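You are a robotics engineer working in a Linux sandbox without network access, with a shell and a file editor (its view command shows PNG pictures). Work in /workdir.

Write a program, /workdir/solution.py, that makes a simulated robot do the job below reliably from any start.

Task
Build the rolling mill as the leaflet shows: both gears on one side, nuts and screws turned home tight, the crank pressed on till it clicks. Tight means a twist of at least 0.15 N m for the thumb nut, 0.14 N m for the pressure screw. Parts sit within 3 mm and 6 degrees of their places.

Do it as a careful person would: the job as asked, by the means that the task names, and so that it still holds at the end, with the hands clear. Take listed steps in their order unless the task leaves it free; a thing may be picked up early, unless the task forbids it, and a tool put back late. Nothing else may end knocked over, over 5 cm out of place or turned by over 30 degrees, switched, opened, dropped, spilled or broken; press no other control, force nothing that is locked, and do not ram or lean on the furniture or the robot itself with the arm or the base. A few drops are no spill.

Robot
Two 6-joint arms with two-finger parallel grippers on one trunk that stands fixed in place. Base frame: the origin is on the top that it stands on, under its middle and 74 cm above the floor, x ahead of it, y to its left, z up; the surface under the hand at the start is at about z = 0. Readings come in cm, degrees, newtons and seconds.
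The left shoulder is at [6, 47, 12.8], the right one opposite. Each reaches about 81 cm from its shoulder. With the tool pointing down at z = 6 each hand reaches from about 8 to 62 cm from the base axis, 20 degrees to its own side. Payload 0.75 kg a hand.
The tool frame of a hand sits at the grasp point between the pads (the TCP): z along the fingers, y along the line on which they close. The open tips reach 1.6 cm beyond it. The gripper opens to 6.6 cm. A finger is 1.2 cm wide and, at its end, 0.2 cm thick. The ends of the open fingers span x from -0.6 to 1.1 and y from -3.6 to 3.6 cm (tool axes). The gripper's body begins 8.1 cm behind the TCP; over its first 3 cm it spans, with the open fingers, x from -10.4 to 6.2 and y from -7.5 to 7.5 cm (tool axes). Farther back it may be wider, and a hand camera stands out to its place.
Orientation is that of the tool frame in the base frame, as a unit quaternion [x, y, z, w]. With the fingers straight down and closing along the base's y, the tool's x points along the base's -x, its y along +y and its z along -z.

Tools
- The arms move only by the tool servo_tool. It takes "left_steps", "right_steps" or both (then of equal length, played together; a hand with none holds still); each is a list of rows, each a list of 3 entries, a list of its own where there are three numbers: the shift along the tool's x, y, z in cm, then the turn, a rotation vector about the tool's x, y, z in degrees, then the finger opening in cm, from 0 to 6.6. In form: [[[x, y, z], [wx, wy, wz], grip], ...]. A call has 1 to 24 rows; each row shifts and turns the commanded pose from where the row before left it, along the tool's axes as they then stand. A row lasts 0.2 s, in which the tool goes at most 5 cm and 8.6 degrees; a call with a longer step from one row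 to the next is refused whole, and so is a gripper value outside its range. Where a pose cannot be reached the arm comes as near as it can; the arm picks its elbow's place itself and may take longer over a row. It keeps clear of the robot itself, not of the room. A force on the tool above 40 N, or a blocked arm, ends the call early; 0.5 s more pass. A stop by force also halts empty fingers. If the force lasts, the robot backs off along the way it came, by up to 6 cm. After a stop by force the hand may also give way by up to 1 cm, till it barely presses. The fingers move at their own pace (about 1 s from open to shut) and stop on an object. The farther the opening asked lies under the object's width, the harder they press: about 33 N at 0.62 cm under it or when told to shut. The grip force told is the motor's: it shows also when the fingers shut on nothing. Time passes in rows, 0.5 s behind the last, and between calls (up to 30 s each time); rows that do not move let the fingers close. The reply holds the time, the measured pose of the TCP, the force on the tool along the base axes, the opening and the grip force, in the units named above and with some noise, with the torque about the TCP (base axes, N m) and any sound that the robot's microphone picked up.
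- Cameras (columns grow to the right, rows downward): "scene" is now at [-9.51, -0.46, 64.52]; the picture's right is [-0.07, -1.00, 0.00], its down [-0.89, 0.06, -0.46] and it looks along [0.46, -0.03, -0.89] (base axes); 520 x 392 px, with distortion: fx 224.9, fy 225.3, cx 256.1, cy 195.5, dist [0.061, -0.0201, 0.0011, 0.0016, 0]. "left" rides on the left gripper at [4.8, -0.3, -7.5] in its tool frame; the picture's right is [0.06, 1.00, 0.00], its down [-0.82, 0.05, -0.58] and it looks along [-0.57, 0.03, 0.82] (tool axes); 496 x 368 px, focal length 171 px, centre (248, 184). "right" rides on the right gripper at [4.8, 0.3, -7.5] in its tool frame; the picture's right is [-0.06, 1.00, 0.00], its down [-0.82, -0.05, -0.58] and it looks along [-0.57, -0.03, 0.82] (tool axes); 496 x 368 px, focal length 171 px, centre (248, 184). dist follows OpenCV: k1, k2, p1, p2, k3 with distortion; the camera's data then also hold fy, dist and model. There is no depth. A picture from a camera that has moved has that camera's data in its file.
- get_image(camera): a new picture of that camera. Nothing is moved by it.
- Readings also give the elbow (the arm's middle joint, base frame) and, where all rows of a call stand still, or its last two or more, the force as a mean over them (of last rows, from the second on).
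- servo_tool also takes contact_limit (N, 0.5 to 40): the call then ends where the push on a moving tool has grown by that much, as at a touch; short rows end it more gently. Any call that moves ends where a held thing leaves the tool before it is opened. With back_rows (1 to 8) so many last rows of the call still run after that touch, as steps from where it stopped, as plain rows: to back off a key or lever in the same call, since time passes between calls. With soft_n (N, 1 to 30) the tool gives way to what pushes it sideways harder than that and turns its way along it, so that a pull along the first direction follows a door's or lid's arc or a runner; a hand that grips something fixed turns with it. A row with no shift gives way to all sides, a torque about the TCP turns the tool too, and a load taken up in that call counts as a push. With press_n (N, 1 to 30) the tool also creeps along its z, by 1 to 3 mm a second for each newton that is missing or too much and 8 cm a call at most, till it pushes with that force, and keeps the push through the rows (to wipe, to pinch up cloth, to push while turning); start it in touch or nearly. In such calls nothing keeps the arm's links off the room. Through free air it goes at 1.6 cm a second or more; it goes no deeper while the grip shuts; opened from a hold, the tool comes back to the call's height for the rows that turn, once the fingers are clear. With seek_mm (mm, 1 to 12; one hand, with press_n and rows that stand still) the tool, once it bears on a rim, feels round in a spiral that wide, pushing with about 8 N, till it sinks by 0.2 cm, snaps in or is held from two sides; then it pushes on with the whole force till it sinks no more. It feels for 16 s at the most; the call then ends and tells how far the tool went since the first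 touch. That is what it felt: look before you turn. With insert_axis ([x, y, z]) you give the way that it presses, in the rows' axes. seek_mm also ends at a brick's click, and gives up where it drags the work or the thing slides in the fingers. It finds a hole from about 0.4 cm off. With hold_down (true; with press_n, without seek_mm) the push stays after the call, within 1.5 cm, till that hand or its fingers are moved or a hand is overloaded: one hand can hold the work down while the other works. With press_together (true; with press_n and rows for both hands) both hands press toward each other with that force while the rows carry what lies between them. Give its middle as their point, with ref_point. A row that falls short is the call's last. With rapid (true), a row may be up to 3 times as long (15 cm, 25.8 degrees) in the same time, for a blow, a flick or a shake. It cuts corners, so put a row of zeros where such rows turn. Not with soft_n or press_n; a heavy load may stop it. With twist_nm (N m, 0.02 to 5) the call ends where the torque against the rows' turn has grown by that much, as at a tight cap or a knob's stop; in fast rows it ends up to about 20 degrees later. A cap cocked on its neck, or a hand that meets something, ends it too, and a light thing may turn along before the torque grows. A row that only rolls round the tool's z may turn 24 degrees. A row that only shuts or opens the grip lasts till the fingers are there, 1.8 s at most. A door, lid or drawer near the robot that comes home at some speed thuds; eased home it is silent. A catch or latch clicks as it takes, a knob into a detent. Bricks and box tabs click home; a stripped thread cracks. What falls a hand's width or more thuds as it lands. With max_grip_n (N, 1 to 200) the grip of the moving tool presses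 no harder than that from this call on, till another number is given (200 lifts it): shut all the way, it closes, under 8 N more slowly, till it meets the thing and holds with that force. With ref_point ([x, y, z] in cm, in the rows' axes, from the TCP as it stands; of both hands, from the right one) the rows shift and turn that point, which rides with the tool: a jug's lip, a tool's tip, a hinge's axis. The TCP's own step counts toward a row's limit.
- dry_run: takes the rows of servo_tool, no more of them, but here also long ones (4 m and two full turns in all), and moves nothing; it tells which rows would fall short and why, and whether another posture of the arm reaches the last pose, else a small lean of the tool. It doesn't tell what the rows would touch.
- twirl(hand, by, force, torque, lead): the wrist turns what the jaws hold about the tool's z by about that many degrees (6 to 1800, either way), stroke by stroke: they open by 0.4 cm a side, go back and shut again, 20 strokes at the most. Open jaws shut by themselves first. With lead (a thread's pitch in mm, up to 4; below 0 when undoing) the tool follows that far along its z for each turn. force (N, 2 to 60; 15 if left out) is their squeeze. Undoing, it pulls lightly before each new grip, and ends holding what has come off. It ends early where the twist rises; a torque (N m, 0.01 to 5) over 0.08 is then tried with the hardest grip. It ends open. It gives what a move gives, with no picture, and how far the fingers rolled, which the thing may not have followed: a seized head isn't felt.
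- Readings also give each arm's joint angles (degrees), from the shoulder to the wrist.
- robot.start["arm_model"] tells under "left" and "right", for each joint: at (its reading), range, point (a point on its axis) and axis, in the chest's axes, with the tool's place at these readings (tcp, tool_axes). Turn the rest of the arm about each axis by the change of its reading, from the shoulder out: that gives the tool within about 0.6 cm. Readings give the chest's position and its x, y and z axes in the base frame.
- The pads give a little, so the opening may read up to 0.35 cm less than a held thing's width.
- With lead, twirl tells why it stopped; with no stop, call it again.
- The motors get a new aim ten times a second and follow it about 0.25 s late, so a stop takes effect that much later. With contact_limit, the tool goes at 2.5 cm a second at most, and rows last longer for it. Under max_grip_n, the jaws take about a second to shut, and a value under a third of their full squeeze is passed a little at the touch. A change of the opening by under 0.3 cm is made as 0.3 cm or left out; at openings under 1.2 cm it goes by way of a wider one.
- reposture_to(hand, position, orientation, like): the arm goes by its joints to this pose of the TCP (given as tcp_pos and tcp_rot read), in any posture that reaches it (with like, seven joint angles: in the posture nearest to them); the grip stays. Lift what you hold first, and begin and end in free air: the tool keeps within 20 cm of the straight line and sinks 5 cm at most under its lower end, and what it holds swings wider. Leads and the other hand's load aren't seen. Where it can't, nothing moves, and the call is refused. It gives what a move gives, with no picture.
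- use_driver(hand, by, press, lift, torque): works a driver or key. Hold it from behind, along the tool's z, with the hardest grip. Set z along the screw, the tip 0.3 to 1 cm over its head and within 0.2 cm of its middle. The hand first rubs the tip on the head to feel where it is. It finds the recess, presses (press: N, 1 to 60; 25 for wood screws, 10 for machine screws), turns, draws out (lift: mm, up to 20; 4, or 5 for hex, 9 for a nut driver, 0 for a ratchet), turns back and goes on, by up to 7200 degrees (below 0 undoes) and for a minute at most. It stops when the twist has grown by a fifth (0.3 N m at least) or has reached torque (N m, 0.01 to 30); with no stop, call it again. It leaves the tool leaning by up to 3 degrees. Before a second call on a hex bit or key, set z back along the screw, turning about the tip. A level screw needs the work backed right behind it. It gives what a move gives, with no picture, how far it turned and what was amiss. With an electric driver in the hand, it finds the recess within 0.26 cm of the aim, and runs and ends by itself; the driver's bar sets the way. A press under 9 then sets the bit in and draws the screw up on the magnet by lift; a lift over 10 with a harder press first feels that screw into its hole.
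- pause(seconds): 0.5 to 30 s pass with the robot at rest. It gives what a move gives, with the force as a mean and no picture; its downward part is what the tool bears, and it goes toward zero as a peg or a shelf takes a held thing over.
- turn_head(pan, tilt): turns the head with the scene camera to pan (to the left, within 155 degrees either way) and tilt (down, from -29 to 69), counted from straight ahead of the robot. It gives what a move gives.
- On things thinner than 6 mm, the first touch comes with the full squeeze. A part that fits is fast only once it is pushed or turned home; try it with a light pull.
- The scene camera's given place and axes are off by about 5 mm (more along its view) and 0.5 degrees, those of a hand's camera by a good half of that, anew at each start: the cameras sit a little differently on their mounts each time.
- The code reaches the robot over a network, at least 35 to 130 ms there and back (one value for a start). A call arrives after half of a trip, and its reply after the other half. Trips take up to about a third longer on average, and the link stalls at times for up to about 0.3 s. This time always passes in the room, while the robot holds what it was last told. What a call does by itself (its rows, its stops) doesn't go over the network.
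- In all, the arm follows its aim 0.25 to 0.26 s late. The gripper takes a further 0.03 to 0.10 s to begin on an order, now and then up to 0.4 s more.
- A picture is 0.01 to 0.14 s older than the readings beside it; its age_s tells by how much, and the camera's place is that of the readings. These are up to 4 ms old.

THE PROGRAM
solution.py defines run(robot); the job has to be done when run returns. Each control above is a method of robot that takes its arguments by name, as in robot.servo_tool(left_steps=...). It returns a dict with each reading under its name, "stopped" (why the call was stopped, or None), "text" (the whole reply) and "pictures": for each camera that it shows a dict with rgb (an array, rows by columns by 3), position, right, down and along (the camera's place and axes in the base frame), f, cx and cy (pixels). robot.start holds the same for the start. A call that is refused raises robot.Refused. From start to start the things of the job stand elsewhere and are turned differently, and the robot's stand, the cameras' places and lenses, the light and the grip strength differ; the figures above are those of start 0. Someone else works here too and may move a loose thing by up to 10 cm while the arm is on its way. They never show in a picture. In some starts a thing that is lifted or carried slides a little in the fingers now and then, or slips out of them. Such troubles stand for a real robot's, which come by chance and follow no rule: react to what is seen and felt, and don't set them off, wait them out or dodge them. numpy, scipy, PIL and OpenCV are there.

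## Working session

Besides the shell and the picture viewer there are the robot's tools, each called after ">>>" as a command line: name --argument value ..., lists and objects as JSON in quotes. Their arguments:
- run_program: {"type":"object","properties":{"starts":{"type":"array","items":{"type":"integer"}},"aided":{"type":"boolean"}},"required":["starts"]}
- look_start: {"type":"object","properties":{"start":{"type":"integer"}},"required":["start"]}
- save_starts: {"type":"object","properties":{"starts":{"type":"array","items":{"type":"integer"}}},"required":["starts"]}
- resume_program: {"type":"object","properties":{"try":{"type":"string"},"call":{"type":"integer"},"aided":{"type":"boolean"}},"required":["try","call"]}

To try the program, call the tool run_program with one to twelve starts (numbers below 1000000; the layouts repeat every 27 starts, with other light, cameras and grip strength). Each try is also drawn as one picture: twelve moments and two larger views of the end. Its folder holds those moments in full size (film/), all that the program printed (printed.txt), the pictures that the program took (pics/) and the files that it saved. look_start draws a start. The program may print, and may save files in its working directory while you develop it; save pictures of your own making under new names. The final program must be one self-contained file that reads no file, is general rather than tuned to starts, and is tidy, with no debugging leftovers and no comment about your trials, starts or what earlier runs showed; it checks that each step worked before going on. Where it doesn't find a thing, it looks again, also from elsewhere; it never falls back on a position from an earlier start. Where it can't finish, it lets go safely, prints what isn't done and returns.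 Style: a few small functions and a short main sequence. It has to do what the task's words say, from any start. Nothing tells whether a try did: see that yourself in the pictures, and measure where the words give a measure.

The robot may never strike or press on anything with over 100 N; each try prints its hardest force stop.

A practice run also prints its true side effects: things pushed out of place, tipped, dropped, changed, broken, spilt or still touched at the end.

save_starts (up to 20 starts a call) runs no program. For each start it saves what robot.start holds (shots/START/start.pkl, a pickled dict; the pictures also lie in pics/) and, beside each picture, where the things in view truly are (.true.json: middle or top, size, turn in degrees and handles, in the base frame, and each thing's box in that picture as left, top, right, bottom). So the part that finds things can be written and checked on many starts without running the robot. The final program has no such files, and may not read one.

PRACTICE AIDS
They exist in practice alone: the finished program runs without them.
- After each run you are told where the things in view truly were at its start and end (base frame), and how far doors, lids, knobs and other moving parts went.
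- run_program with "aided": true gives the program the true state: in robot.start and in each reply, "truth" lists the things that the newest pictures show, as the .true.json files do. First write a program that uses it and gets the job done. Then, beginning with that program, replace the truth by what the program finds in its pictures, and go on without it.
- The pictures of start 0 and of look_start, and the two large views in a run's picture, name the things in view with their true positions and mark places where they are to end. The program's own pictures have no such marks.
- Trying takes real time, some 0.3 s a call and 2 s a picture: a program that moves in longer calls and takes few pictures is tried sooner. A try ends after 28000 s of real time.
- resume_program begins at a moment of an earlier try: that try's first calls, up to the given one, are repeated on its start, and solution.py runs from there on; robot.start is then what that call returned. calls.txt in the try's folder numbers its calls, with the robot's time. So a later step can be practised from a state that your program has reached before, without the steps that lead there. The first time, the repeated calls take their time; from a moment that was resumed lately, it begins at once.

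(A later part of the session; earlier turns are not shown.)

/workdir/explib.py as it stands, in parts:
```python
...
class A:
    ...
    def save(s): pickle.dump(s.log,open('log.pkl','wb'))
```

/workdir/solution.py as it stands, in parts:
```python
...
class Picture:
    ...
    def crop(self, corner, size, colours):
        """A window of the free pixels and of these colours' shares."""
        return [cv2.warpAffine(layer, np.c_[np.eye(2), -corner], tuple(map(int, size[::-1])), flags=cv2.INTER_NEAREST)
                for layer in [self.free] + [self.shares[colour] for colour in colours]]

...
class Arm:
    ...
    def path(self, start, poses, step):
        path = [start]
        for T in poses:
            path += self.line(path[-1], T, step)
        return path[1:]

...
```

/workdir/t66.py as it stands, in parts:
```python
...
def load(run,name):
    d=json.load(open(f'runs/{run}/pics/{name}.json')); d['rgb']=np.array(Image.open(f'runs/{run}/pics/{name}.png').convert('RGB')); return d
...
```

>>> run_program --starts '[122,123,124,125,126,127,128,129]'

```text
start 122: the program ran to its end; ended at 2382 s after 1286 calls; force stops 0; side effects: none; picture: runs/055_start122/film.png
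truly, at the start (base frame, cm): bronze bearing middle [5.9, -14.1, 2.5], turned 65.0 degrees; bronze bearing middle [3.9, -22.3, 2.5], turned -130.0 degrees; bronze bearing middle [5.1, -30.7, 2.5], turned -11.0 degrees; bronze bearing middle [11.8, -16.2, 2.5], turned -90.0 degrees; pressure block middle [13.2, -22.3, 1.9], turned 135.0 degrees; pressure block middle [12.5, -35.0, 1.3], turned 162.0 degrees; drive roller middle [5.2, 20.7, 2.9], turned -64.0 degrees; top roller middle [11.4, 22.8, 2.9], turned -65.0 degrees; mill bridge middle [19.3, 33.6, 1.7], turned 164.0 degrees; thumb nut middle [21.7, -11.7, 1.1], turned -29.0 degrees; pressure screw middle [34.7, -27.5, 1.5], turned 2.0 degrees; thumb nut middle [17.9, -21.0, 1.5], turned 90.0 degrees; pressure screw middle [24.8, -20.0, 1.9], turned 154.0 degrees; mill crank middle [21.5, -29.2, 2.0], turned 0.0 degrees; fittings board middle [14.5, -23.0, 1.5], turned -90.0 degrees; roller board middle [13.5, 22.5, 1.6], turned -79.0 degrees
truly, at the end (base frame, cm): bronze bearing middle [17.5, -2.4, 8.7], turned -90.0 degrees; bronze bearing middle [17.5, -2.4, 12.2], turned 90.0 degrees; pressure block middle [17.5, -2.4, 14.0], turned 90.0 degrees; drive roller middle [17.5, 1.6, 8.6], turned -180.0 degrees; top roller middle [17.5, 2.8, 12.0], turned -112.0 degrees; mill bridge middle [17.5, 1.9, 16.5], turned 90.0 degrees; thumb nut middle [14.9, 6.4, 17.7], turned 39.0 degrees; pressure screw middle [17.5, 6.3, 18.1], turned -132.0 degrees; thumb nut middle [20.1, -2.4, 17.7], turned 61.0 degrees; pressure screw middle [17.5, -2.5, 18.1], turned -113.0 degrees; mill crank middle [18.0, -8.0, 5.6], turned 0.0 degrees; fittings board middle [14.4, -23.0, 1.5], turned -90.0 degrees; roller board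 middle [13.5, 22.5, 1.6], turned -79.0 degrees; rolling mill leaflet middle [44.6, 10.7, 13.3], turned -103.0 degrees; mill frame middle [17.5, 2.0, 8.9], turned -90.0 degrees
Hitch: the fingers miss the block
The mill is built.

start 123: the program ran to its end; ended at 2778 s after 1460 calls; force stops 0; side effects: none; picture: runs/055_start123/film.png
truly, at the start (base frame, cm): bronze bearing middle [5.8, -20.1, 2.5], turned 179.0 degrees; bronze bearing middle [4.8, -26.1, 2.5], turned -103.0 degrees; bronze bearing middle [18.3, -22.3, 2.5], turned 69.0 degrees; bronze bearing middle [23.8, -10.7, 2.1], turned 103.0 degrees; pressure block middle [11.8, -23.0, 1.9], turned -90.0 degrees; pressure block middle [11.8, -29.8, 1.9], turned -90.0 degrees; drive roller middle [6.5, 23.7, 2.9], turned -57.0 degrees; top roller middle [13.1, 24.5, 2.9], turned -61.0 degrees; mill bridge middle [22.0, 23.8, 1.7], turned -91.0 degrees; thumb nut middle [16.1, -14.1, 1.5], turned 9.0 degrees; pressure screw middle [25.8, -16.2, 2.3], turned 64.0 degrees; thumb nut middle [2.6, -34.9, 1.1], turned 4.0 degrees; pressure screw middle [24.0, -22.2, 3.8], turned 90.0 degrees; mill crank middle [21.5, -29.2, 2.0], turned 0.0 degrees; fittings board middle [14.5, -23.0, 1.5], turned -90.0 degrees; rolling mill leaflet middle [46.7, 0.7, 13.3], turned -97.0 degrees
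truly, at the end (base frame, cm): bronze bearing middle [17.5, -2.4, 8.7], turned 90.0 degrees; bronze bearing middle [17.5, -2.4, 12.2], turned 90.0 degrees; pressure block middle [17.5, -2.4, 14.0], turned -90.0 degrees; pressure block middle [17.5, 6.4, 14.0], turned 90.0 degrees; drive roller middle [17.5, 1.6, 8.6], turned -180.0 degrees; top roller middle [17.5, 2.7, 12.0], turned -117.0 degrees; mill bridge middle [17.4, 1.9, 16.5], turned -90.0 degrees; thumb nut middle [20.1, -2.4, 17.7], turned 9.0 degrees; pressure screw middle [17.4, 6.3, 18.1], turned -95.0 degrees; thumb nut middle [14.9, 6.4, 17.7], turned 3.0 degrees; pressure screw middle [17.4, -2.5, 18.1], turned 69.0 degrees; mill crank middle [17.9, -8.0, 5.6], turned 0.0 degrees; roller board middle [15.1, 23.8, 1.6], turned -91.0 degrees; fittings board middle [14.5, -23.0, 1.5], turned -90.0 degrees; mill frame middle [17.5, 2.0, 8.9], turned -90.0 degrees; rolling mill leaflet middle [46.7, 0.7, 13.3], turned -97.0 degrees
Hitch: the bearing has slipped
Hitch: the drive roller has slid in the fingers
Hitch: the bearing has slipped
Hitch: the crank has slipped
The mill is built.

start 124: the program ran to its end; ended at 2446 s after 1366 calls; force stops 0; side effects: none; picture: runs/055_start124/film.png
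truly, at the start (base frame, cm): bronze bearing middle [6.0, -17.1, 2.5], turned -88.0 degrees; bronze bearing middle [6.2, -25.3, 2.5], turned 178.0 degrees; bronze bearing middle [6.4, -30.7, 2.5], turned -88.0 degrees; bronze bearing middle [12.1, -15.3, 2.5], turned -137.0 degrees; pressure block middle [13.2, -26.4, 1.9], turned 146.0 degrees; pressure block middle [12.2, -32.9, 1.9], turned -44.0 degrees; drive roller middle [1.9, 24.5, 2.9], turned -74.0 degrees; top roller middle [8.4, 25.4, 2.9], turned -75.0 degrees; mill bridge middle [18.5, 30.3, 1.7], turned -137.0 degrees; thumb nut middle [0.3, -12.3, 0.7], turned 144.0 degrees; pressure screw middle [24.9, -16.1, 3.8], turned 92.0 degrees; thumb nut middle [19.0, -21.5, 1.5], turned 92.0 degrees; pressure screw middle [25.1, -22.5, 3.8], turned 92.0 degrees; mill crank middle [22.9, -29.6, 2.0], turned 2.0 degrees; fittings board middle [15.7, -23.6, 1.5], turned -88.0 degrees; rolling mill leaflet middle [48.4, 8.5, 13.3], turned -93.0 degrees
truly, at the end (base frame, cm): bronze bearing middle [17.5, -2.4, 8.7], turned -90.0 degrees; bronze bearing middle [17.5, 6.4, 12.2], turned -90.0 degrees; bronze bearing middle [17.5, -2.4, 12.2], turned -90.0 degrees; pressure block middle [17.5, -2.4, 14.0], turned 90.0 degrees; pressure block middle [17.5, 6.4, 14.0], turned 90.0 degrees; drive roller middle [17.5, 1.6, 8.6], turned -180.0 degrees; top roller middle [17.5, 2.7, 12.0], turned -130.0 degrees; mill bridge middle [17.6, 1.9, 16.5], turned 90.0 degrees; thumb nut middle [14.9, 6.4, 17.7], turned 38.0 degrees; pressure screw middle [17.6, -2.5, 18.1], turned 80.0 degrees; thumb nut middle [20.1, -2.4, 17.7], turned 57.0 degrees; pressure screw middle [17.6, 6.3, 18.1], turned 74.0 degrees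; mill crank middle [18.1, -8.0, 5.6], turned 0.0 degrees; fittings board middle [15.6, -23.7, 1.5], turned -88.0 degrees; roller board middle [10.4, 24.7, 1.6], turned -90.0 degrees; rolling mill leaflet middle [48.4, 8.5, 13.3], turned -93.0 degrees
Hitch: the bearing has turned in the fingers
Hitch: the bearing has slipped
Hitch: the bearing is not where it was
Hitch: the bridge has slipped
The mill is built.

start 125: the program ran to its end; ended at 2938 s after 1623 calls; force stops 0; side effects: none; picture: runs/055_start125/film.png
truly, at the start (base frame, cm): bronze bearing middle [8.4, -11.8, 2.4], turned -137.0 degrees; bronze bearing middle [11.1, -28.5, 2.5], turned 92.0 degrees; bronze bearing middle [3.1, -32.4, 2.5], turned 137.0 degrees; bronze bearing middle [0.4, -20.7, 2.2], turned -92.0 degrees; pressure block middle [13.0, -23.7, 1.9], turned 69.0 degrees; pressure block middle [11.7, -35.3, 1.3], turned -155.0 degrees; drive roller middle [3.8, 21.9, 2.9], turned 50.0 degrees; top roller middle [9.7, 24.7, 2.9], turned 39.0 degrees; mill bridge middle [20.7, 19.4, 1.7], turned -161.0 degrees; thumb nut middle [15.8, -17.2, 1.5], turned -154.0 degrees; pressure screw middle [25.4, -12.8, 1.5], turned 113.0 degrees; thumb nut middle [6.3, -21.4, 1.5], turned 111.0 degrees; pressure screw middle [31.4, -24.8, 1.5], turned 111.0 degrees; mill crank middle [21.5, -29.2, 2.0], turned 0.0 degrees; fittings board middle [14.5, -23.0, 1.5], turned -90.0 degrees; roller board middle [11.8, 24.6, 1.6], turned -73.0 degrees
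truly, at the end (base frame, cm): bronze bearing middle [17.5, -2.4, 12.2], turned 90.0 degrees; bronze bearing middle [17.5, -2.4, 8.7], turned 90.0 degrees; pressure block middle [17.5, -2.4, 14.0], turned -90.0 degrees; pressure block middle [17.5, 6.3, 14.0], turned 90.0 degrees; drive roller middle [17.5, 1.6, 8.6], turned -180.0 degrees; top roller middle [17.5, 2.7, 12.0], turned -132.0 degrees; mill bridge middle [17.5, 1.9, 16.5], turned 90.0 degrees; thumb nut middle [14.9, 6.4, 17.7], turned 149.0 degrees; pressure screw middle [17.5, -2.5, 18.1], turned 40.0 degrees; thumb nut middle [20.1, -2.4, 17.7], turned 68.0 degrees; pressure screw middle [17.5, 6.3, 18.1], turned -139.0 degrees; mill crank middle [18.2, -8.0, 5.7], turned 0.0 degrees; fittings board middle [14.5, -23.0, 1.5], turned -90.0 degrees; roller board middle [11.9, 24.6, 1.6], turned -73.0 degrees; rolling mill leaflet middle [47.7, -6.0, 13.3], turned -86.0 degrees; mill frame middle [17.5, 2.0, 8.9], turned -90.0 degrees
Hitch: the bearing has slipped
Hitch: the bearing has turned in the fingers
Hitch: the bearing has turned in the fingers
Hitch: the block has slipped
Hitch: the bridge sticks
Hitch: the screw has turned in the fingers
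Hitch: the screw has turned in the fingers
The mill is built.

start 126: the program ran to its end; ended at 2276 s after 1195 calls; force stops 0; side effects: none; picture: runs/055_start126/film.png
truly, at the start (base frame, cm): bronze bearing middle [5.8, -15.1, 2.5], turned 40.0 degrees; bronze bearing middle [5.0, -23.0, 2.5], turned -90.0 degrees; bronze bearing middle [13.4, -35.2, 2.1], turned -66.0 degrees; bronze bearing middle [11.8, -16.2, 2.5], turned -90.0 degrees; pressure block middle [11.8, -23.0, 1.9], turned -90.0 degrees; pressure block middle [3.3, -30.2, 1.9], turned 83.0 degrees; drive roller middle [7.6, 22.1, 2.9], turned -46.0 degrees; top roller middle [13.0, 25.8, 2.9], turned -48.0 degrees; mill bridge middle [20.1, 33.9, 1.7], turned 59.0 degrees; thumb nut middle [15.1, -11.6, 1.0], turned 19.0 degrees; pressure screw middle [24.0, -13.5, 2.3], turned 106.0 degrees; thumb nut middle [19.9, -23.1, 1.5], turned -93.0 degrees; pressure screw middle [39.2, -27.9, 1.5], turned 46.0 degrees; mill crank middle [21.5, -29.2, 2.0], turned 0.0 degrees; roller board middle [15.1, 26.1, 1.6], turned -64.0 degrees; fittings board middle [14.5, -23.0, 1.5], turned -90.0 degrees
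truly, at the end (base frame, cm): bronze bearing middle [17.5, -2.4, 8.7], turned -90.0 degrees; bronze bearing middle [17.5, -2.4, 12.2], turned 90.0 degrees; pressure block middle [17.5, -2.4, 14.0], turned -90.0 degrees; pressure block middle [17.5, 6.4, 14.0], turned -90.0 degrees; drive roller middle [17.5, 1.7, 8.6], turned -180.0 degrees; top roller middle [17.5, 2.8, 12.0], turned -130.0 degrees; mill bridge middle [17.4, 1.9, 16.5], turned 90.0 degrees; thumb nut middle [14.9, 6.4, 17.7], turned -21.0 degrees; pressure screw middle [17.4, -2.5, 18.1], turned 110.0 degrees; thumb nut middle [20.1, -2.4, 17.7], turned -62.0 degrees; pressure screw middle [17.5, 6.3, 18.1], turned -125.0 degrees; mill crank middle [18.0, -8.0, 5.6], turned 0.0 degrees; roller board middle [15.1, 26.1, 1.6], turned -64.0 degrees; fittings board middle [14.5, -23.0, 1.5], turned -90.0 degrees; rolling mill leaflet middle [46.7, 6.6, 13.3], turned -105.0 degrees; mill frame middle [17.5, 2.0, 8.9], turned -90.0 degrees
The mill is built.

start 127: the program ran to its end; ended at 2061 s after 1158 calls; force stops 0; side effects: none; picture: runs/055_start127/film.png
truly, at the start (base frame, cm): bronze bearing middle [2.0, -17.7, 2.5], turned 94.0 degrees; bronze bearing middle [5.1, -24.2, 2.5], turned -87.0 degrees; bronze bearing middle [5.4, -31.0, 2.5], turned -87.0 degrees; bronze bearing middle [10.9, -13.6, 2.5], turned -87.0 degrees; pressure block middle [10.2, -22.4, 1.9], turned 163.0 degrees; pressure block middle [11.0, -30.0, 1.9], turned 67.0 degrees; drive roller middle [6.1, 24.2, 2.9], turned -40.0 degrees; top roller middle [12.1, 26.9, 2.9], turned -44.0 degrees; mill bridge middle [21.0, 28.8, 1.7], turned -74.0 degrees; thumb nut middle [4.5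, -12.7, 1.0], turned 17.0 degrees; pressure screw middle [23.7, -16.1, 3.8], turned 93.0 degrees; thumb nut middle [17.9, -21.5, 1.5], turned 93.0 degrees; pressure screw middle [24.0, -22.5, 3.8], turned 93.0 degrees; mill crank middle [21.8, -29.6, 2.0], turned 3.0 degrees; fittings board middle [14.6, -23.7, 1.5], turned -87.0 degrees; roller board middle [14.2, 26.8, 1.6], turned -74.0 degrees
truly, at the end (base frame, cm): bronze bearing middle [17.5, -2.4, 12.2], turned -90.0 degrees; bronze bearing middle [17.5, -2.4, 8.7], turned -90.0 degrees; pressure block middle [17.5, -2.4, 14.0], turned 90.0 degrees; pressure block middle [17.5, 6.4, 14.0], turned 90.0 degrees; drive roller middle [17.5, 1.7, 8.6], turned -180.0 degrees; top roller middle [17.5, 2.8, 12.0], turned -126.0 degrees; mill bridge middle [17.6, 1.9, 16.5], turned -90.0 degrees; thumb nut middle [14.9, 6.4, 17.7], turned -95.0 degrees; pressure screw middle [17.6, -2.5, 18.1], turned 132.0 degrees; thumb nut middle [20.1, -2.4, 17.7], turned 65.0 degrees; pressure screw middle [17.5, 6.3, 18.1], turned 150.0 degrees; mill crank middle [18.0, -7.9, 5.6], turned 0.0 degrees; roller board middle [14.2, 26.8, 1.6], turned -74.0 degrees; fittings board middle [14.5, -23.9, 1.5], turned -88.0 degrees; rolling mill leaflet middle [44.1, 4.7, 13.3], turned -84.0 degrees; mill frame middle [17.5, 2.0, 8.9], turned -90.0 degrees
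Hitch: the screw has slipped
The mill is built.

start 128: the program ran to its end; ended at 2169 s after 1227 calls; force stops 0; side effects: none; picture: runs/055_start128/film.png
truly, at the start (base frame, cm): bronze bearing middle [0.9, -16.5, 2.2], turned -6.0 degrees; bronze bearing middle [6.8, -24.7, 2.5], turned -83.0 degrees; bronze bearing middle [5.0, -29.8, 2.5], turned 67.0 degrees; bronze bearing middle [17.4, -13.1, 2.5], turned 86.0 degrees; pressure block middle [13.6, -23.8, 1.9], turned -83.0 degrees; pressure block middle [15.1, -33.5, 1.9], turned -41.0 degrees; drive roller middle [3.3, 20.1, 2.9], turned -63.0 degrees; top roller middle [9.6, 21.9, 2.9], turned -65.0 degrees; mill bridge middle [19.1, 27.0, 1.7], turned -104.0 degrees; thumb nut middle [8.3, -20.2, 1.5], turned 4.0 degrees; pressure screw middle [24.8, -15.2, 3.8], turned 97.0 degrees; thumb nut middle [19.4, -21.1, 1.5], turned 97.0 degrees; pressure screw middle [25.6, -21.6, 3.8], turned 97.0 degrees; mill crank middle [24.0, -28.9, 2.0], turned 7.0 degrees; fittings board middle [16.3, -23.5, 1.5], turned -83.0 degrees; roller board middle [11.7, 21.5, 1.6], turned -82.0 degrees
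truly, at the end (base frame, cm): bronze bearing middle [17.5, -2.4, 8.7], turned -90.0 degrees; bronze bearing middle [17.5, -2.4, 12.2], turned -90.0 degrees; pressure block middle [17.5, -2.4, 14.0], turned -90.0 degrees; pressure block middle [17.5, 6.4, 14.0], turned 90.0 degrees; drive roller middle [17.5, 1.6, 8.6], turned -180.0 degrees; top roller middle [17.5, 2.8, 12.0], turned -127.0 degrees; mill bridge middle [17.4, 2.1, 16.5], turned -90.0 degrees; thumb nut middle [20.1, -2.4, 17.7], turned -8.0 degrees; pressure screw middle [17.4, -2.3, 18.1], turned 130.0 degrees; thumb nut middle [14.9, 6.4, 17.7], turned 150.0 degrees; pressure screw middle [17.5, 6.5, 18.1], turned 145.0 degrees; mill crank middle [18.2, -8.0, 5.7], turned 0.0 degrees; fittings board middle [16.2, -23.7, 1.5], turned -83.0 degrees; roller board middle [11.7, 21.5, 1.6], turned -82.0 degrees; mill frame middle [17.5, 2.0, 8.9], turned -90.0 degrees; rolling mill leaflet middle [46.7, 0.9, 13.3], turned -82.0 degrees
Hitch: the bearing has slipped
The mill is built.

start 129: the program ran to its end; ended at 2059 s after 1135 calls; force stops 0; side effects: none; picture: runs/055_start129/film.png
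truly, at the start (base frame, cm): bronze bearing middle [1.8, -19.9, 2.5], turned 110.0 degrees; bronze bearing middle [3.3, -25.4, 2.5], turned 149.0 degrees; bronze bearing middle [4.9, -33.7, 2.5], turned 57.0 degrees; bronze bearing middle [11.3, -10.4, 1.3], turned -89.0 degrees; pressure block middle [9.0, -23.5, 1.9], turned 104.0 degrees; pressure block middle [13.6, -31.6, 1.9], turned -158.0 degrees; drive roller middle [4.5, 20.0, 2.9], turned -72.0 degrees; top roller middle [10.9, 21.2, 2.9], turned -74.0 degrees; mill bridge middle [20.7, 27.0, 1.7], turned 78.0 degrees; thumb nut middle [18.9, -16.7, 1.5], turned 133.0 degrees; pressure screw middle [23.8, -16.3, 3.8], turned 92.0 degrees; thumb nut middle [17.9, -21.7, 1.5], turned 92.0 degrees; pressure screw middle [24.1, -22.7, 3.8], turned 92.0 degrees; mill crank middle [21.8, -29.9, 2.0], turned 2.0 degrees; fittings board middle [14.6, -23.9, 1.5], turned -88.0 degrees; roller board middle [13.0, 20.6, 1.6], turned -88.0 degrees
truly, at the end (base frame, cm): bronze bearing middle [17.5, -2.4, 8.7], turned 90.0 degrees; bronze bearing middle [17.5, 6.4, 12.2], turned -90.0 degrees; bronze bearing middle [17.5, -2.4, 12.2], turned -90.0 degrees; pressure block middle [17.5, -2.4, 14.0], turned 90.0 degrees; pressure block middle [17.5, 6.4, 14.0], turned -90.0 degrees; drive roller middle [17.5, 1.6, 8.6], turned -180.0 degrees; top roller middle [17.5, 2.7, 12.0], turned -86.0 degrees; mill bridge middle [17.5, 1.9, 16.5], turned 90.0 degrees; thumb nut middle [20.1, -2.4, 17.7], turned 146.0 degrees; pressure screw middle [17.5, -2.5, 18.1], turned 72.0 degrees; thumb nut middle [14.9, 6.4, 17.7], turned 46.0 degrees; pressure screw middle [17.5, 6.3, 18.1], turned 92.0 degrees; mill crank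 middle [17.9, -8.0, 5.6], turned 0.0 degrees; fittings board middle [14.6, -23.9, 1.5], turned -88.0 degrees; roller board middle [13.0, 20.6, 1.6], turned -88.0 degrees; mill frame middle [17.5, 2.0, 8.9], turned -90.0 degrees
The mill is built.
```

View /workdir/runs/055_start125/film.png

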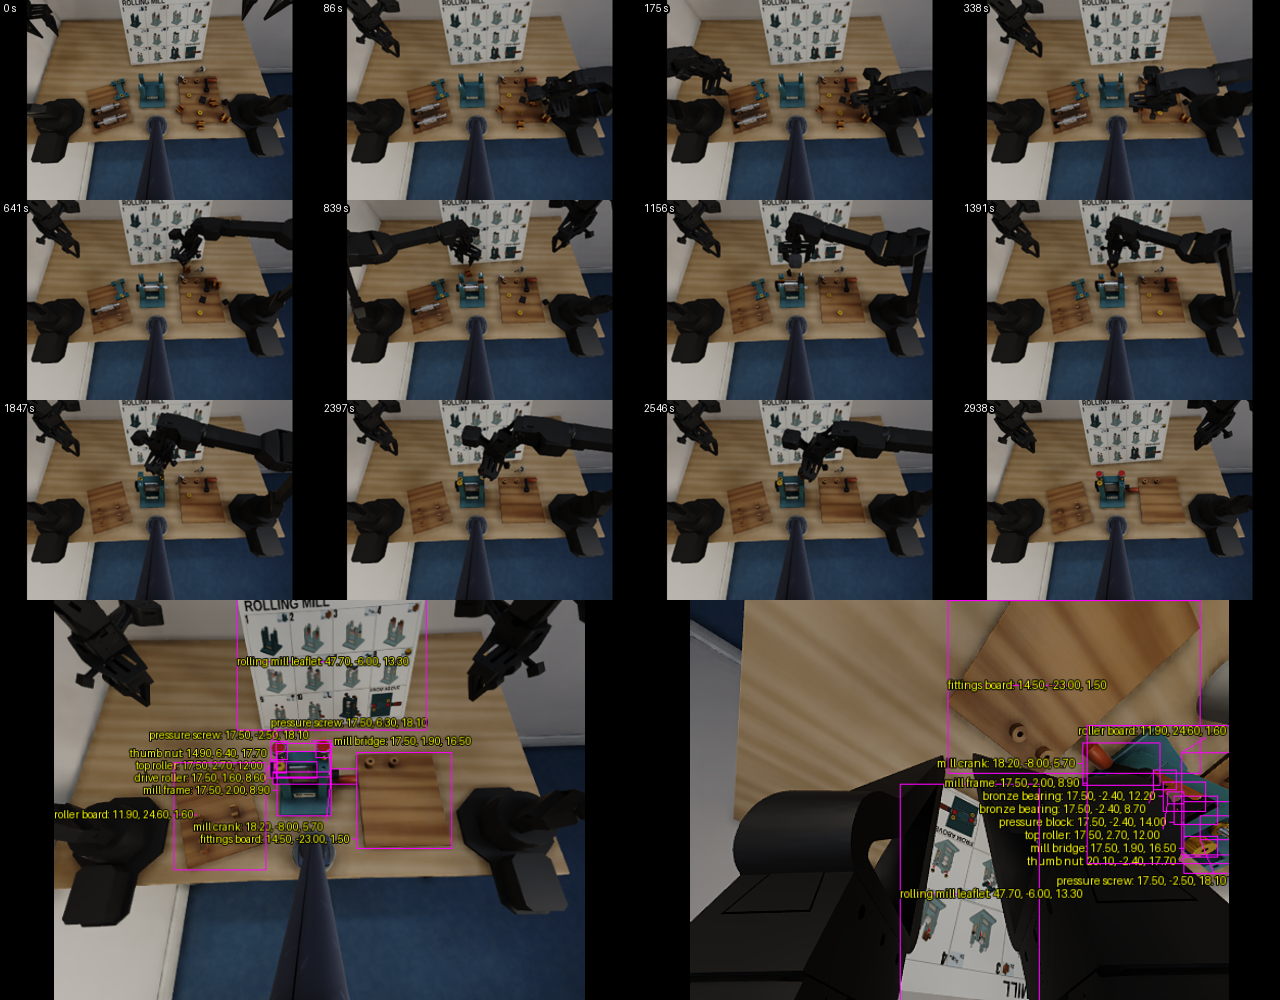

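```bash
cd /workdir; ls runs/055_start125 runs/055_start125/film; ls runs/055_start125/pics | tail -5; grep -c . runs/055_start125/calls.txt; tail -5 runs/055_start125/calls.txt
```

```text
runs/055_start125:
calls.txt
film
film.png
pics
printed.txt
solution.py

runs/055_start125/film:
00_0s.png
01_86s.png
02_175s.png
03_338s.png
04_641s.png
05_839s.png
06_1156s.png
07_1391s.png
08_1847s.png
09_2397s.png
10_2546s.png
11_2938s.png
978_right.png
985_right.json
985_right.png
990_right.json
990_right.png
1623
1619 2927.8 s servo_tool
1620 2929.0 s servo_tool
1621 2929.8 s servo_tool
1622 2934.8 s servo_tool
1623 2937.7 s servo_tool
055+: final build md5 83663b, unaided from start 122
```

>>> run_program --starts '[130,131,132,133,134,135,136,137]'

```text
start 130: the program ran to its end; ended at 1929 s after 1068 calls; force stops 0; side effects: none; picture: runs/056_start130/film.png
truly, at the start (base frame, cm): bronze bearing middle [3.7, -13.0, 2.5], turned -146.0 degrees; bronze bearing middle [9.7, -21.3, 2.5], turned 114.0 degrees; bronze bearing middle [5.3, -27.4, 2.5], turned -179.0 degrees; bronze bearing middle [12.7, -12.8, 2.5], turned 51.0 degrees; pressure block middle [12.3, -28.0, 1.9], turned 6.0 degrees; pressure block middle [9.5, -34.9, 1.1], turned -84.0 degrees; drive roller middle [3.2, 21.5, 2.9], turned -54.0 degrees; top roller middle [9.1, 24.3, 2.9], turned -56.0 degrees; mill bridge middle [17.7, 30.8, 1.7], turned -155.0 degrees; thumb nut middle [3.2, -19.1, 1.5], turned 105.0 degrees; pressure screw middle [25.5, -15.5, 3.8], turned 90.0 degrees; thumb nut middle [15.9, -22.3, 1.5], turned 76.0 degrees; pressure screw middle [25.5, -21.9, 3.8], turned 90.0 degrees; mill crank middle [23.0, -28.9, 2.0], turned 0.0 degrees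; fittings board middle [16.0, -22.7, 1.5], turned -90.0 degrees; roller board middle [11.2, 24.3, 1.6], turned -72.0 degrees
truly, at the end (base frame, cm): bronze bearing middle [17.5, -2.4, 12.2], turned 90.0 degrees; bronze bearing middle [17.5, -2.4, 8.7], turned -90.0 degrees; pressure block middle [17.5, -2.4, 14.0], turned -90.0 degrees; pressure block middle [17.5, 6.4, 14.0], turned -90.0 degrees; drive roller middle [17.5, 1.6, 8.6], turned -180.0 degrees; top roller middle [17.5, 2.7, 12.0], turned -139.0 degrees; mill bridge middle [17.5, 2.0, 16.5], turned 90.0 degrees; thumb nut middle [20.1, -2.4, 17.7], turned 67.0 degrees; pressure screw middle [17.5, -2.4, 18.1], turned 76.0 degrees; thumb nut middle [14.9, 6.4, 17.7], turned 19.0 degrees; pressure screw middle [17.6, 6.4, 18.1], turned 77.0 degrees; mill crank middle [18.3, -8.0, 5.7], turned 0.0 degrees; fittings board middle [16.0, -22.7, 1.5], turned -90.0 degrees; roller board middle [11.2, 24.3, 1.6], turned -72.0 degrees; mill frame middle [17.5, 2.0, 8.9], turned -90.0 degrees; rolling mill leaflet middle [42.8, 1.5, 13.3], turned -87.0 degrees
Hitch: the crank is not where it was
The mill is built.

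start 131: the program ran to its end; ended at 2239 s after 1196 calls; force stops 0; side effects: none; picture: runs/056_start131/film.png
truly, at the start (base frame, cm): bronze bearing middle [-0.3, -32.7, 2.1], turned -11.0 degrees; bronze bearing middle [3.8, -23.9, 2.5], turned -147.0 degrees; bronze bearing middle [18.9, -21.6, 2.5], turned 27.0 degrees; bronze bearing middle [18.1, -14.0, 2.5], turned 60.0 degrees; pressure block middle [11.1, -21.1, 1.9], turned 29.0 degrees; pressure block middle [6.6, -31.7, 1.9], turned 15.0 degrees; drive roller middle [6.6, 24.7, 2.9], turned -78.0 degrees; top roller middle [13.2, 25.3, 2.9], turned -79.0 degrees; mill bridge middle [23.7, 33.7, 1.7], turned -84.0 degrees; thumb nut middle [10.2, -11.0, 1.1], turned -172.0 degrees; pressure screw middle [37.9, -23.1, 1.5], turned 112.0 degrees; thumb nut middle [9.3, -25.9, 1.5], turned 88.0 degrees; pressure screw middle [24.5, -19.9, 1.8], turned 135.0 degrees; mill crank middle [21.5, -29.2, 2.0], turned 0.0 degrees; roller board middle [15.1, 24.5, 1.6], turned -93.0 degrees; rolling mill leaflet middle [45.3, 8.5, 13.3], turned -87.0 degrees
truly, at the end (base frame, cm): bronze bearing middle [17.5, -2.4, 12.2], turned 90.0 degrees; bronze bearing middle [17.5, -2.4, 8.7], turned -90.0 degrees; pressure block middle [17.5, -2.4, 14.0], turned -90.0 degrees; pressure block middle [17.5, 6.4, 14.0], turned 90.0 degrees; drive roller middle [17.5, 1.6, 8.6], turned -180.0 degrees; top roller middle [17.5, 2.7, 12.0], turned -4.0 degrees; mill bridge middle [17.5, 1.9, 16.5], turned -90.0 degrees; thumb nut middle [14.9, 6.4, 17.7], turned 92.0 degrees; pressure screw middle [17.5, 6.3, 18.1], turned -134.0 degrees; thumb nut middle [20.1, -2.4, 17.7], turned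 55.0 degrees; pressure screw middle [17.5, -2.5, 18.1], turned -138.0 degrees; mill crank middle [18.1, -8.0, 5.7], turned 0.0 degrees; roller board middle [15.1, 24.5, 1.6], turned -93.0 degrees; fittings board middle [14.5, -23.0, 1.5], turned -90.0 degrees; rolling mill leaflet middle [45.3, 8.5, 13.3], turned -87.0 degrees; mill frame middle [17.5, 2.0, 8.9], turned -90.0 degrees
Hitch: the nut is not where it was
The mill is built.

start 132: the program ran to its end; ended at 2583 s after 1375 calls; force stops 0; side effects: none; picture: runs/056_start132/film.png
truly, at the start (base frame, cm): bronze bearing middle [2.0, -12.6, 2.5], turned -140.0 degrees; bronze bearing middle [5.0, -23.0, 2.5], turned -90.0 degrees; bronze bearing middle [3.4, -30.9, 2.5], turned 175.0 degrees; bronze bearing middle [14.4, -9.4, 1.3], turned -85.0 degrees; pressure block middle [11.8, -23.0, 1.9], turned -90.0 degrees; pressure block middle [12.4, -27.6, 1.9], turned -5.0 degrees; drive roller middle [3.2, 21.9, 2.9], turned -69.0 degrees; top roller middle [9.6, 23.6, 2.9], turned -70.0 degrees; mill bridge middle [18.4, 31.2, 1.7], turned 126.0 degrees; thumb nut middle [17.1, -17.4, 1.5], turned 41.0 degrees; pressure screw middle [22.4, -20.9, 2.3], turned 148.0 degrees; thumb nut middle [7.8, -34.5, 1.0], turned 9.0 degrees; pressure screw middle [43.0, -23.3, 1.5], turned -94.0 degrees; mill crank middle [21.5, -29.2, 2.0], turned 0.0 degrees; fittings board middle [14.5, -23.0, 1.5], turned -90.0 degrees; mill frame middle [17.5, 2.0, 8.9], turned -90.0 degrees
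truly, at the end (base frame, cm): bronze bearing middle [17.5, -2.4, 8.7], turned 90.0 degrees; bronze bearing middle [17.5, -2.4, 12.2], turned 90.0 degrees; pressure block middle [17.5, 6.4, 14.0], turned 90.0 degrees; pressure block middle [17.5, -2.4, 14.0], turned -90.0 degrees; drive roller middle [17.5, 1.6, 8.6], turned -180.0 degrees; top roller middle [17.5, 2.8, 12.0], turned -177.0 degrees; mill bridge middle [17.4, 1.9, 16.5], turned 90.0 degrees; thumb nut middle [20.1, -2.4, 17.7], turned 13.0 degrees; pressure screw middle [17.4, -2.5, 18.1], turned -98.0 degrees; thumb nut middle [14.9, 6.4, 17.7], turned -166.0 degrees; pressure screw middle [17.5, 6.3, 18.1], turned -68.0 degrees; mill crank middle [18.2, -8.0, 5.7], turned 0.0 degrees; fittings board middle [14.5, -23.0, 1.5], turned -90.0 degrees; roller board middle [11.7, 23.1, 1.6], turned -84.0 degrees; rolling mill leaflet middle [46.2, 4.6, 13.3], turned -72.0 degrees; mill frame middle [17.5, 2.0, 8.9], turned -90.0 degrees
Hitch: the bearing has slipped
Hitch: the nut is not where it was
Hitch: the nut has slipped
The mill is built.

start 133: the program ran to its end; ended at 1854 s after 1019 calls; force stops 0; side effects: none; picture: runs/056_start133/film.png
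truly, at the start (base frame, cm): bronze bearing middle [5.5, -17.2, 2.5], turned -88.0 degrees; bronze bearing middle [5.8, -24.0, 2.5], turned -88.0 degrees; bronze bearing middle [5.8, -31.8, 2.5], turned -154.0 degrees; bronze bearing middle [11.9, -13.9, 2.5], turned 2.0 degrees; pressure block middle [12.6, -23.8, 1.9], turned -88.0 degrees; pressure block middle [12.4, -33.5, 1.9], turned 102.0 degrees; drive roller middle [10.1, 22.7, 2.9], turned -57.0 degrees; top roller middle [16.1, 25.5, 2.9], turned -59.0 degrees; mill bridge middle [23.0, 34.2, 1.7], turned 120.0 degrees; thumb nut middle [21.8, -15.3, 1.5], turned 51.0 degrees; pressure screw middle [25.9, -14.5, 1.9], turned 152.0 degrees; thumb nut middle [18.6, -21.5, 1.5], turned 92.0 degrees; pressure screw middle [24.7, -22.5, 3.8], turned 92.0 degrees; mill crank middle [22.5, -29.6, 2.0], turned 2.0 degrees; fittings board middle [15.3, -23.6, 1.5], turned -88.0 degrees; roller board middle [18.2, 25.3, 1.6], turned -74.0 degrees
truly, at the end (base frame, cm): bronze bearing middle [17.5, -2.4, 8.7], turned -90.0 degrees; bronze bearing middle [17.5, -2.4, 12.2], turned -90.0 degrees; pressure block middle [17.5, -2.4, 14.0], turned -90.0 degrees; pressure block middle [17.5, 6.4, 14.0], turned 90.0 degrees; drive roller middle [17.5, 1.6, 8.6], turned -180.0 degrees; top roller middle [17.5, 2.8, 12.0], turned -140.0 degrees; mill bridge middle [17.5, 2.0, 16.5], turned 89.0 degrees; thumb nut middle [20.1, -2.4, 17.7], turned 84.0 degrees; pressure screw middle [17.5, 6.4, 18.1], turned -120.0 degrees; thumb nut middle [14.9, 6.4, 17.7], turned 151.0 degrees; pressure screw middle [17.4, -2.4, 18.1], turned 150.0 degrees; mill crank middle [18.2, -8.0, 5.7], turned 0.0 degrees; roller board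 middle [18.2, 25.3, 1.6], turned -74.0 degrees; fittings board middle [15.3, -23.7, 1.5], turned -88.0 degrees; mill frame middle [17.5, 2.0, 8.9], turned -90.0 degrees; rolling mill leaflet middle [47.9, -1.5, 13.3], turned -89.0 degrees
Hitch: the bearing is not where it was
The mill is built.

start 134: the program ran to its end; ended at 2539 s after 1330 calls; force stops 0; side effects: none; picture: runs/056_start134/film.png
truly, at the start (base frame, cm): bronze bearing middle [3.7, -17.9, 2.5], turned -47.0 degrees; bronze bearing middle [5.0, -23.0, 2.5], turned -90.0 degrees; bronze bearing middle [4.7, -28.6, 2.5], turned 101.0 degrees; bronze bearing middle [13.2, -13.2, 2.5], turned 43.0 degrees; pressure block middle [12.2, -21.2, 1.9], turned -88.0 degrees; pressure block middle [11.8, -29.8, 1.9], turned -90.0 degrees; drive roller middle [5.1, 23.1, 2.9], turned -7.0 degrees; top roller middle [11.7, 23.5, 2.9], turned -23.0 degrees; mill bridge middle [20.7, 16.8, 1.7], turned -68.0 degrees; thumb nut middle [17.9, -15.5, 1.5], turned 90.0 degrees; pressure screw middle [35.7, -25.6, 1.5], turned -118.0 degrees; thumb nut middle [17.9, -21.0, 1.5], turned 90.0 degrees; pressure screw middle [25.6, -21.2, 2.3], turned -78.0 degrees; mill crank middle [21.5, -29.2, 2.0], turned 0.0 degrees; fittings board middle [14.5, -23.0, 1.5], turned -90.0 degrees; roller board middle [13.6, 22.6, 1.6], turned -95.0 degrees
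truly, at the end (base frame, cm): bronze bearing middle [17.5, -2.4, 12.2], turned 90.0 degrees; bronze bearing middle [17.5, 6.4, 12.2], turned 91.0 degrees; bronze bearing middle [17.5, -2.4, 8.7], turned -90.0 degrees; pressure block middle [17.5, -2.4, 14.0], turned -90.0 degrees; pressure block middle [17.5, 6.4, 14.0], turned -90.0 degrees; drive roller middle [17.5, 1.6, 8.6], turned -180.0 degrees; top roller middle [17.5, 2.6, 12.0], turned -122.0 degrees; mill bridge middle [17.6, 2.0, 16.5], turned -90.0 degrees; thumb nut middle [14.9, 6.4, 17.7], turned -12.0 degrees; pressure screw middle [17.6, 6.4, 18.1], turned 148.0 degrees; thumb nut middle [20.1, -2.4, 17.7], turned 69.0 degrees; pressure screw middle [17.5, -2.4, 18.1], turned -147.0 degrees; mill crank middle [17.9, -8.0, 5.6], turned 0.0 degrees; fittings board middle [14.4, -23.4, 1.5], turned -90.0 degrees; roller board middle [13.7, 22.6, 1.6], turned -95.0 degrees; rolling mill leaflet middle [43.5, 4.2, 13.3], turned -94.0 degrees
Hitch: the right arm has no clear way
Hitch: the screw has turned in the fingers
The mill is built.

start 135: the program ran to its end; ended at 2042 s after 1124 calls; force stops 0; side effects: none; picture: runs/056_start135/film.png
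truly, at the start (base frame, cm): bronze bearing middle [3.0, -18.0, 2.5], turned 123.0 degrees; bronze bearing middle [5.0, -23.0, 2.5], turned -90.0 degrees; bronze bearing middle [3.8, -28.0, 2.5], turned 127.0 degrees; bronze bearing middle [11.8, -16.2, 2.5], turned -90.0 degrees; pressure block middle [11.8, -23.0, 1.9], turned -90.0 degrees; pressure block middle [11.8, -29.8, 1.9], turned -90.0 degrees; drive roller middle [6.4, 23.2, 2.9], turned -76.0 degrees; top roller middle [12.9, 24.2, 2.9], turned -77.0 degrees; mill bridge middle [23.6, 32.9, 1.7], turned -148.0 degrees; thumb nut middle [19.2, -11.2, 0.7], turned 139.0 degrees; pressure screw middle [24.2, -12.4, 2.3], turned 168.0 degrees; thumb nut middle [17.9, -21.0, 1.5], turned 90.0 degrees; pressure screw middle [23.9, -17.8, 2.3], turned 145.0 degrees; mill crank middle [21.5, -29.2, 2.0], turned 0.0 degrees; fittings board middle [14.5, -23.0, 1.5], turned -90.0 degrees; rolling mill leaflet middle [46.7, 14.4, 13.3], turned -76.0 degrees
truly, at the end (base frame, cm): bronze bearing middle [17.5, -2.4, 8.7], turned 90.0 degrees; bronze bearing middle [17.5, -2.4, 12.2], turned -90.0 degrees; pressure block middle [17.5, -2.4, 14.0], turned -90.0 degrees; pressure block middle [17.5, 6.4, 14.0], turned 90.0 degrees; drive roller middle [17.5, 1.6, 8.6], turned -180.0 degrees; top roller middle [17.5, 2.8, 12.0], turned -75.0 degrees; mill bridge middle [17.5, 1.9, 16.5], turned 90.0 degrees; thumb nut middle [14.9, 6.4, 17.7], turned -167.0 degrees; pressure screw middle [17.5, -2.5, 18.1], turned -118.0 degrees; thumb nut middle [20.1, -2.4, 17.7], turned 84.0 degrees; pressure screw middle [17.5, 6.3, 18.1], turned -92.0 degrees; mill crank middle [17.9, -8.0, 5.6], turned 0.0 degrees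; roller board middle [14.9, 23.5, 1.6], turned -90.0 degrees; fittings board middle [14.5, -22.7, 1.5], turned -90.0 degrees; rolling mill leaflet middle [46.7, 14.4, 13.3], turned -76.0 degrees; mill frame middle [17.5, 2.0, 8.9], turned -90.0 degrees
The mill is built.

start 136: the program ran to its end; ended at 2208 s after 1172 calls; force stops 0; side effects: none; picture: runs/056_start136/film.png
truly, at the start (base frame, cm): bronze bearing middle [11.3, -17.2, 2.5], turned 66.0 degrees; bronze bearing middle [4.2, -23.7, 2.5], turned -89.0 degrees; bronze bearing middle [2.6, -33.0, 2.5], turned -32.0 degrees; bronze bearing middle [16.0, -11.2, 1.7], turned 96.0 degrees; pressure block middle [11.0, -23.6, 1.9], turned -89.0 degrees; pressure block middle [11.1, -30.4, 1.9], turned -89.0 degrees; drive roller middle [5.9, 21.8, 2.9], turned -62.0 degrees; top roller middle [12.5, 22.0, 2.9], turned -67.0 degrees; mill bridge middle [21.3, 20.4, 1.7], turned -96.0 degrees; thumb nut middle [17.0, -16.0, 1.5], turned 91.0 degrees; pressure screw middle [31.1, -28.7, 1.0], turned 15.0 degrees; thumb nut middle [15.8, -23.0, 1.5], turned 45.0 degrees; pressure screw middle [25.5, -16.0, 2.3], turned 79.0 degrees; mill crank middle [20.8, -29.7, 2.0], turned 1.0 degrees; mill frame middle [17.5, 2.0, 8.9], turned -90.0 degrees; rolling mill leaflet middle [48.0, 4.0, 13.3], turned -70.0 degrees
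truly, at the end (base frame, cm): bronze bearing middle [17.5, -2.4, 8.7], turned -90.0 degrees; bronze bearing middle [17.5, -2.5, 12.2], turned -90.0 degrees; pressure block middle [17.5, -2.4, 14.0], turned -90.0 degrees; pressure block middle [17.5, 6.4, 14.0], turned 90.0 degrees; drive roller middle [17.5, 1.6, 8.6], turned -180.0 degrees; top roller middle [17.5, 2.6, 12.0], turned -115.0 degrees; mill bridge middle [17.4, 1.9, 16.5], turned -90.0 degrees; thumb nut middle [20.1, -2.4, 17.7], turned 78.0 degrees; pressure screw middle [17.4, 6.3, 18.1], turned -105.0 degrees; thumb nut middle [14.9, 6.4, 17.7], turned 9.0 degrees; pressure screw middle [17.4, -2.5, 18.1], turned -102.0 degrees; mill crank middle [17.9, -8.0, 5.6], turned 0.0 degrees; fittings board middle [13.7, -23.6, 1.5], turned -89.0 degrees; roller board middle [14.4, 21.1, 1.6], turned -96.0 degrees; mill frame middle [17.5, 2.0, 8.9], turned -90.0 degrees; rolling mill leaflet middle [48.0, 4.0, 13.3], turned -70.0 degrees
Hitch: the bearing has turned in the fingers
The mill is built.

start 137: the program ran to its end; ended at 1919 s after 1090 calls; force stops 0; side effects: none; picture: runs/056_start137/film.png
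truly, at the start (base frame, cm): bronze bearing middle [2.9, -12.8, 2.5], turned 92.0 degrees; bronze bearing middle [5.0, -23.0, 2.5], turned -90.0 degrees; bronze bearing middle [5.7, -32.9, 2.5], turned 96.0 degrees; bronze bearing middle [14.5, -13.7, 2.5], turned -52.0 degrees; pressure block middle [11.8, -23.0, 1.9], turned -90.0 degrees; pressure block middle [11.8, -29.8, 1.9], turned -90.0 degrees; drive roller middle [3.0, 25.7, 2.9], turned -84.0 degrees; top roller middle [9.6, 25.7, 2.9], turned -85.0 degrees; mill bridge middle [20.4, 31.4, 1.7], turned 37.0 degrees; thumb nut middle [24.8, -11.2, 0.7], turned 67.0 degrees; pressure screw middle [24.0, -15.8, 3.8], turned 90.0 degrees; thumb nut middle [17.9, -21.0, 1.5], turned 90.0 degrees; pressure screw middle [24.0, -22.2, 3.8], turned 90.0 degrees; mill crank middle [21.5, -29.2, 2.0], turned 0.0 degrees; mill frame middle [17.5, 2.0, 8.9], turned -90.0 degrees; rolling mill leaflet middle [45.5, -4.7, 13.3], turned -104.0 degrees
truly, at the end (base frame, cm): bronze bearing middle [17.5, -2.4, 12.2], turned 90.0 degrees; bronze bearing middle [17.5, -2.4, 8.7], turned -90.0 degrees; pressure block middle [17.5, -2.4, 14.0], turned -90.0 degrees; pressure block middle [17.5, 6.4, 14.0], turned -90.0 degrees; drive roller middle [17.5, 1.6, 8.6], turned -180.0 degrees; top roller middle [17.5, 2.8, 12.0], turned -7.0 degrees; mill bridge middle [17.6, 1.9, 16.5], turned -90.0 degrees; thumb nut middle [20.1, -2.4, 17.7], turned 36.0 degrees; pressure screw middle [17.6, -2.5, 18.1], turned 89.0 degrees; thumb nut middle [14.9, 6.4, 17.7], turned 48.0 degrees; pressure screw middle [17.6, 6.3, 18.1], turned 135.0 degrees; mill crank middle [18.0, -8.0, 5.6], turned 0.0 degrees; fittings board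 middle [14.5, -23.0, 1.5], turned -90.0 degrees; roller board middle [11.4, 24.7, 1.6], turned -98.0 degrees; rolling mill leaflet middle [45.5, -4.7, 13.3], turned -104.0 degrees; mill frame middle [17.5, 2.0, 8.9], turned -90.0 degrees
The mill is built.
```

```bash
cd /workdir; cat > t76.py <<'E'
import glob,os,json,re,numpy as np
from PIL import Image,ImageDraw
runs=sorted(glob.glob('runs/055_*')+glob.glob('runs/056_*'))
W,H=400,300
A=Image.new('RGB',(W*4,H*4)); B=Image.new('RGB',(W*4,H*4))
for k,r in enumerate(runs):
    f=sorted(glob.glob(r+'/film/*.png'))[-1]; im=Image.open(f).convert('RGB'); w,h=im.size
    im=im.crop((int(w*.12),int(h*.12),int(w*.88),int(h*.88))).resize((W,H),Image.LANCZOS); ImageDraw.Draw(im).text((4,4),r[9:],fill='yellow'); A.paste(im,(k%4*W,k//4*H))
    # last left-hand picture taken from beside the frame
    best=None
    for j in sorted(glob.glob(r+'/pics/*_left.json'),key=lambda s:int(os.path.basename(s).split('_')[0])):
        d=json.load(open(j)); d=d.get('camera',d) if isinstance(d.get('camera'),dict) else d
        p=np.array(d['position'])
        if p[1]>12 and p[2]<24 and abs(p[0]-17.5)<6: best=j
    im=Image.open(best[:-5]+'.png').convert('RGB').crop((108,40,388,250)).resize((W,H),Image.LANCZOS); ImageDraw.Draw(im).text((4,4),r[9:]+' '+os.path.basename(best),fill='yellow'); B.paste(im,(k%4*W,k//4*H))
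A.save('v/ends.png'); B.save('v/lefts.png')
E
python3 t76.py; for r in runs/055_* runs/056_*; do md5sum $r/solution.py | cut -c1-6; done | sort | uniq -c; md5sum solution.py; cat runs/055_*/printed.txt runs/056_*/printed.txt | sort | uniq -c | sort -rn
```

```text
     16 83663b
83663b528400423996e6de5b342c0dc0  solution.py
     16 The mill is built.
      6 Hitch: the bearing has slipped
      4 Hitch: the bearing has turned in the fingers
      3 Hitch: the screw has turned in the fingers
      2 Hitch: the nut is not where it was
      2 Hitch: the bearing is not where it was
      1 Hitch: the screw has slipped
      1 Hitch: the right arm has no clear way
      1 Hitch: the nut has slipped
      1 Hitch: the fingers miss the block
      1 Hitch: the drive roller has slid in the fingers
      1 Hitch: the crank is not where it was
      1 Hitch: the crank has slipped
      1 Hitch: the bridge sticks
      1 Hitch: the bridge has slipped
      1 Hitch: the block has slipped
```

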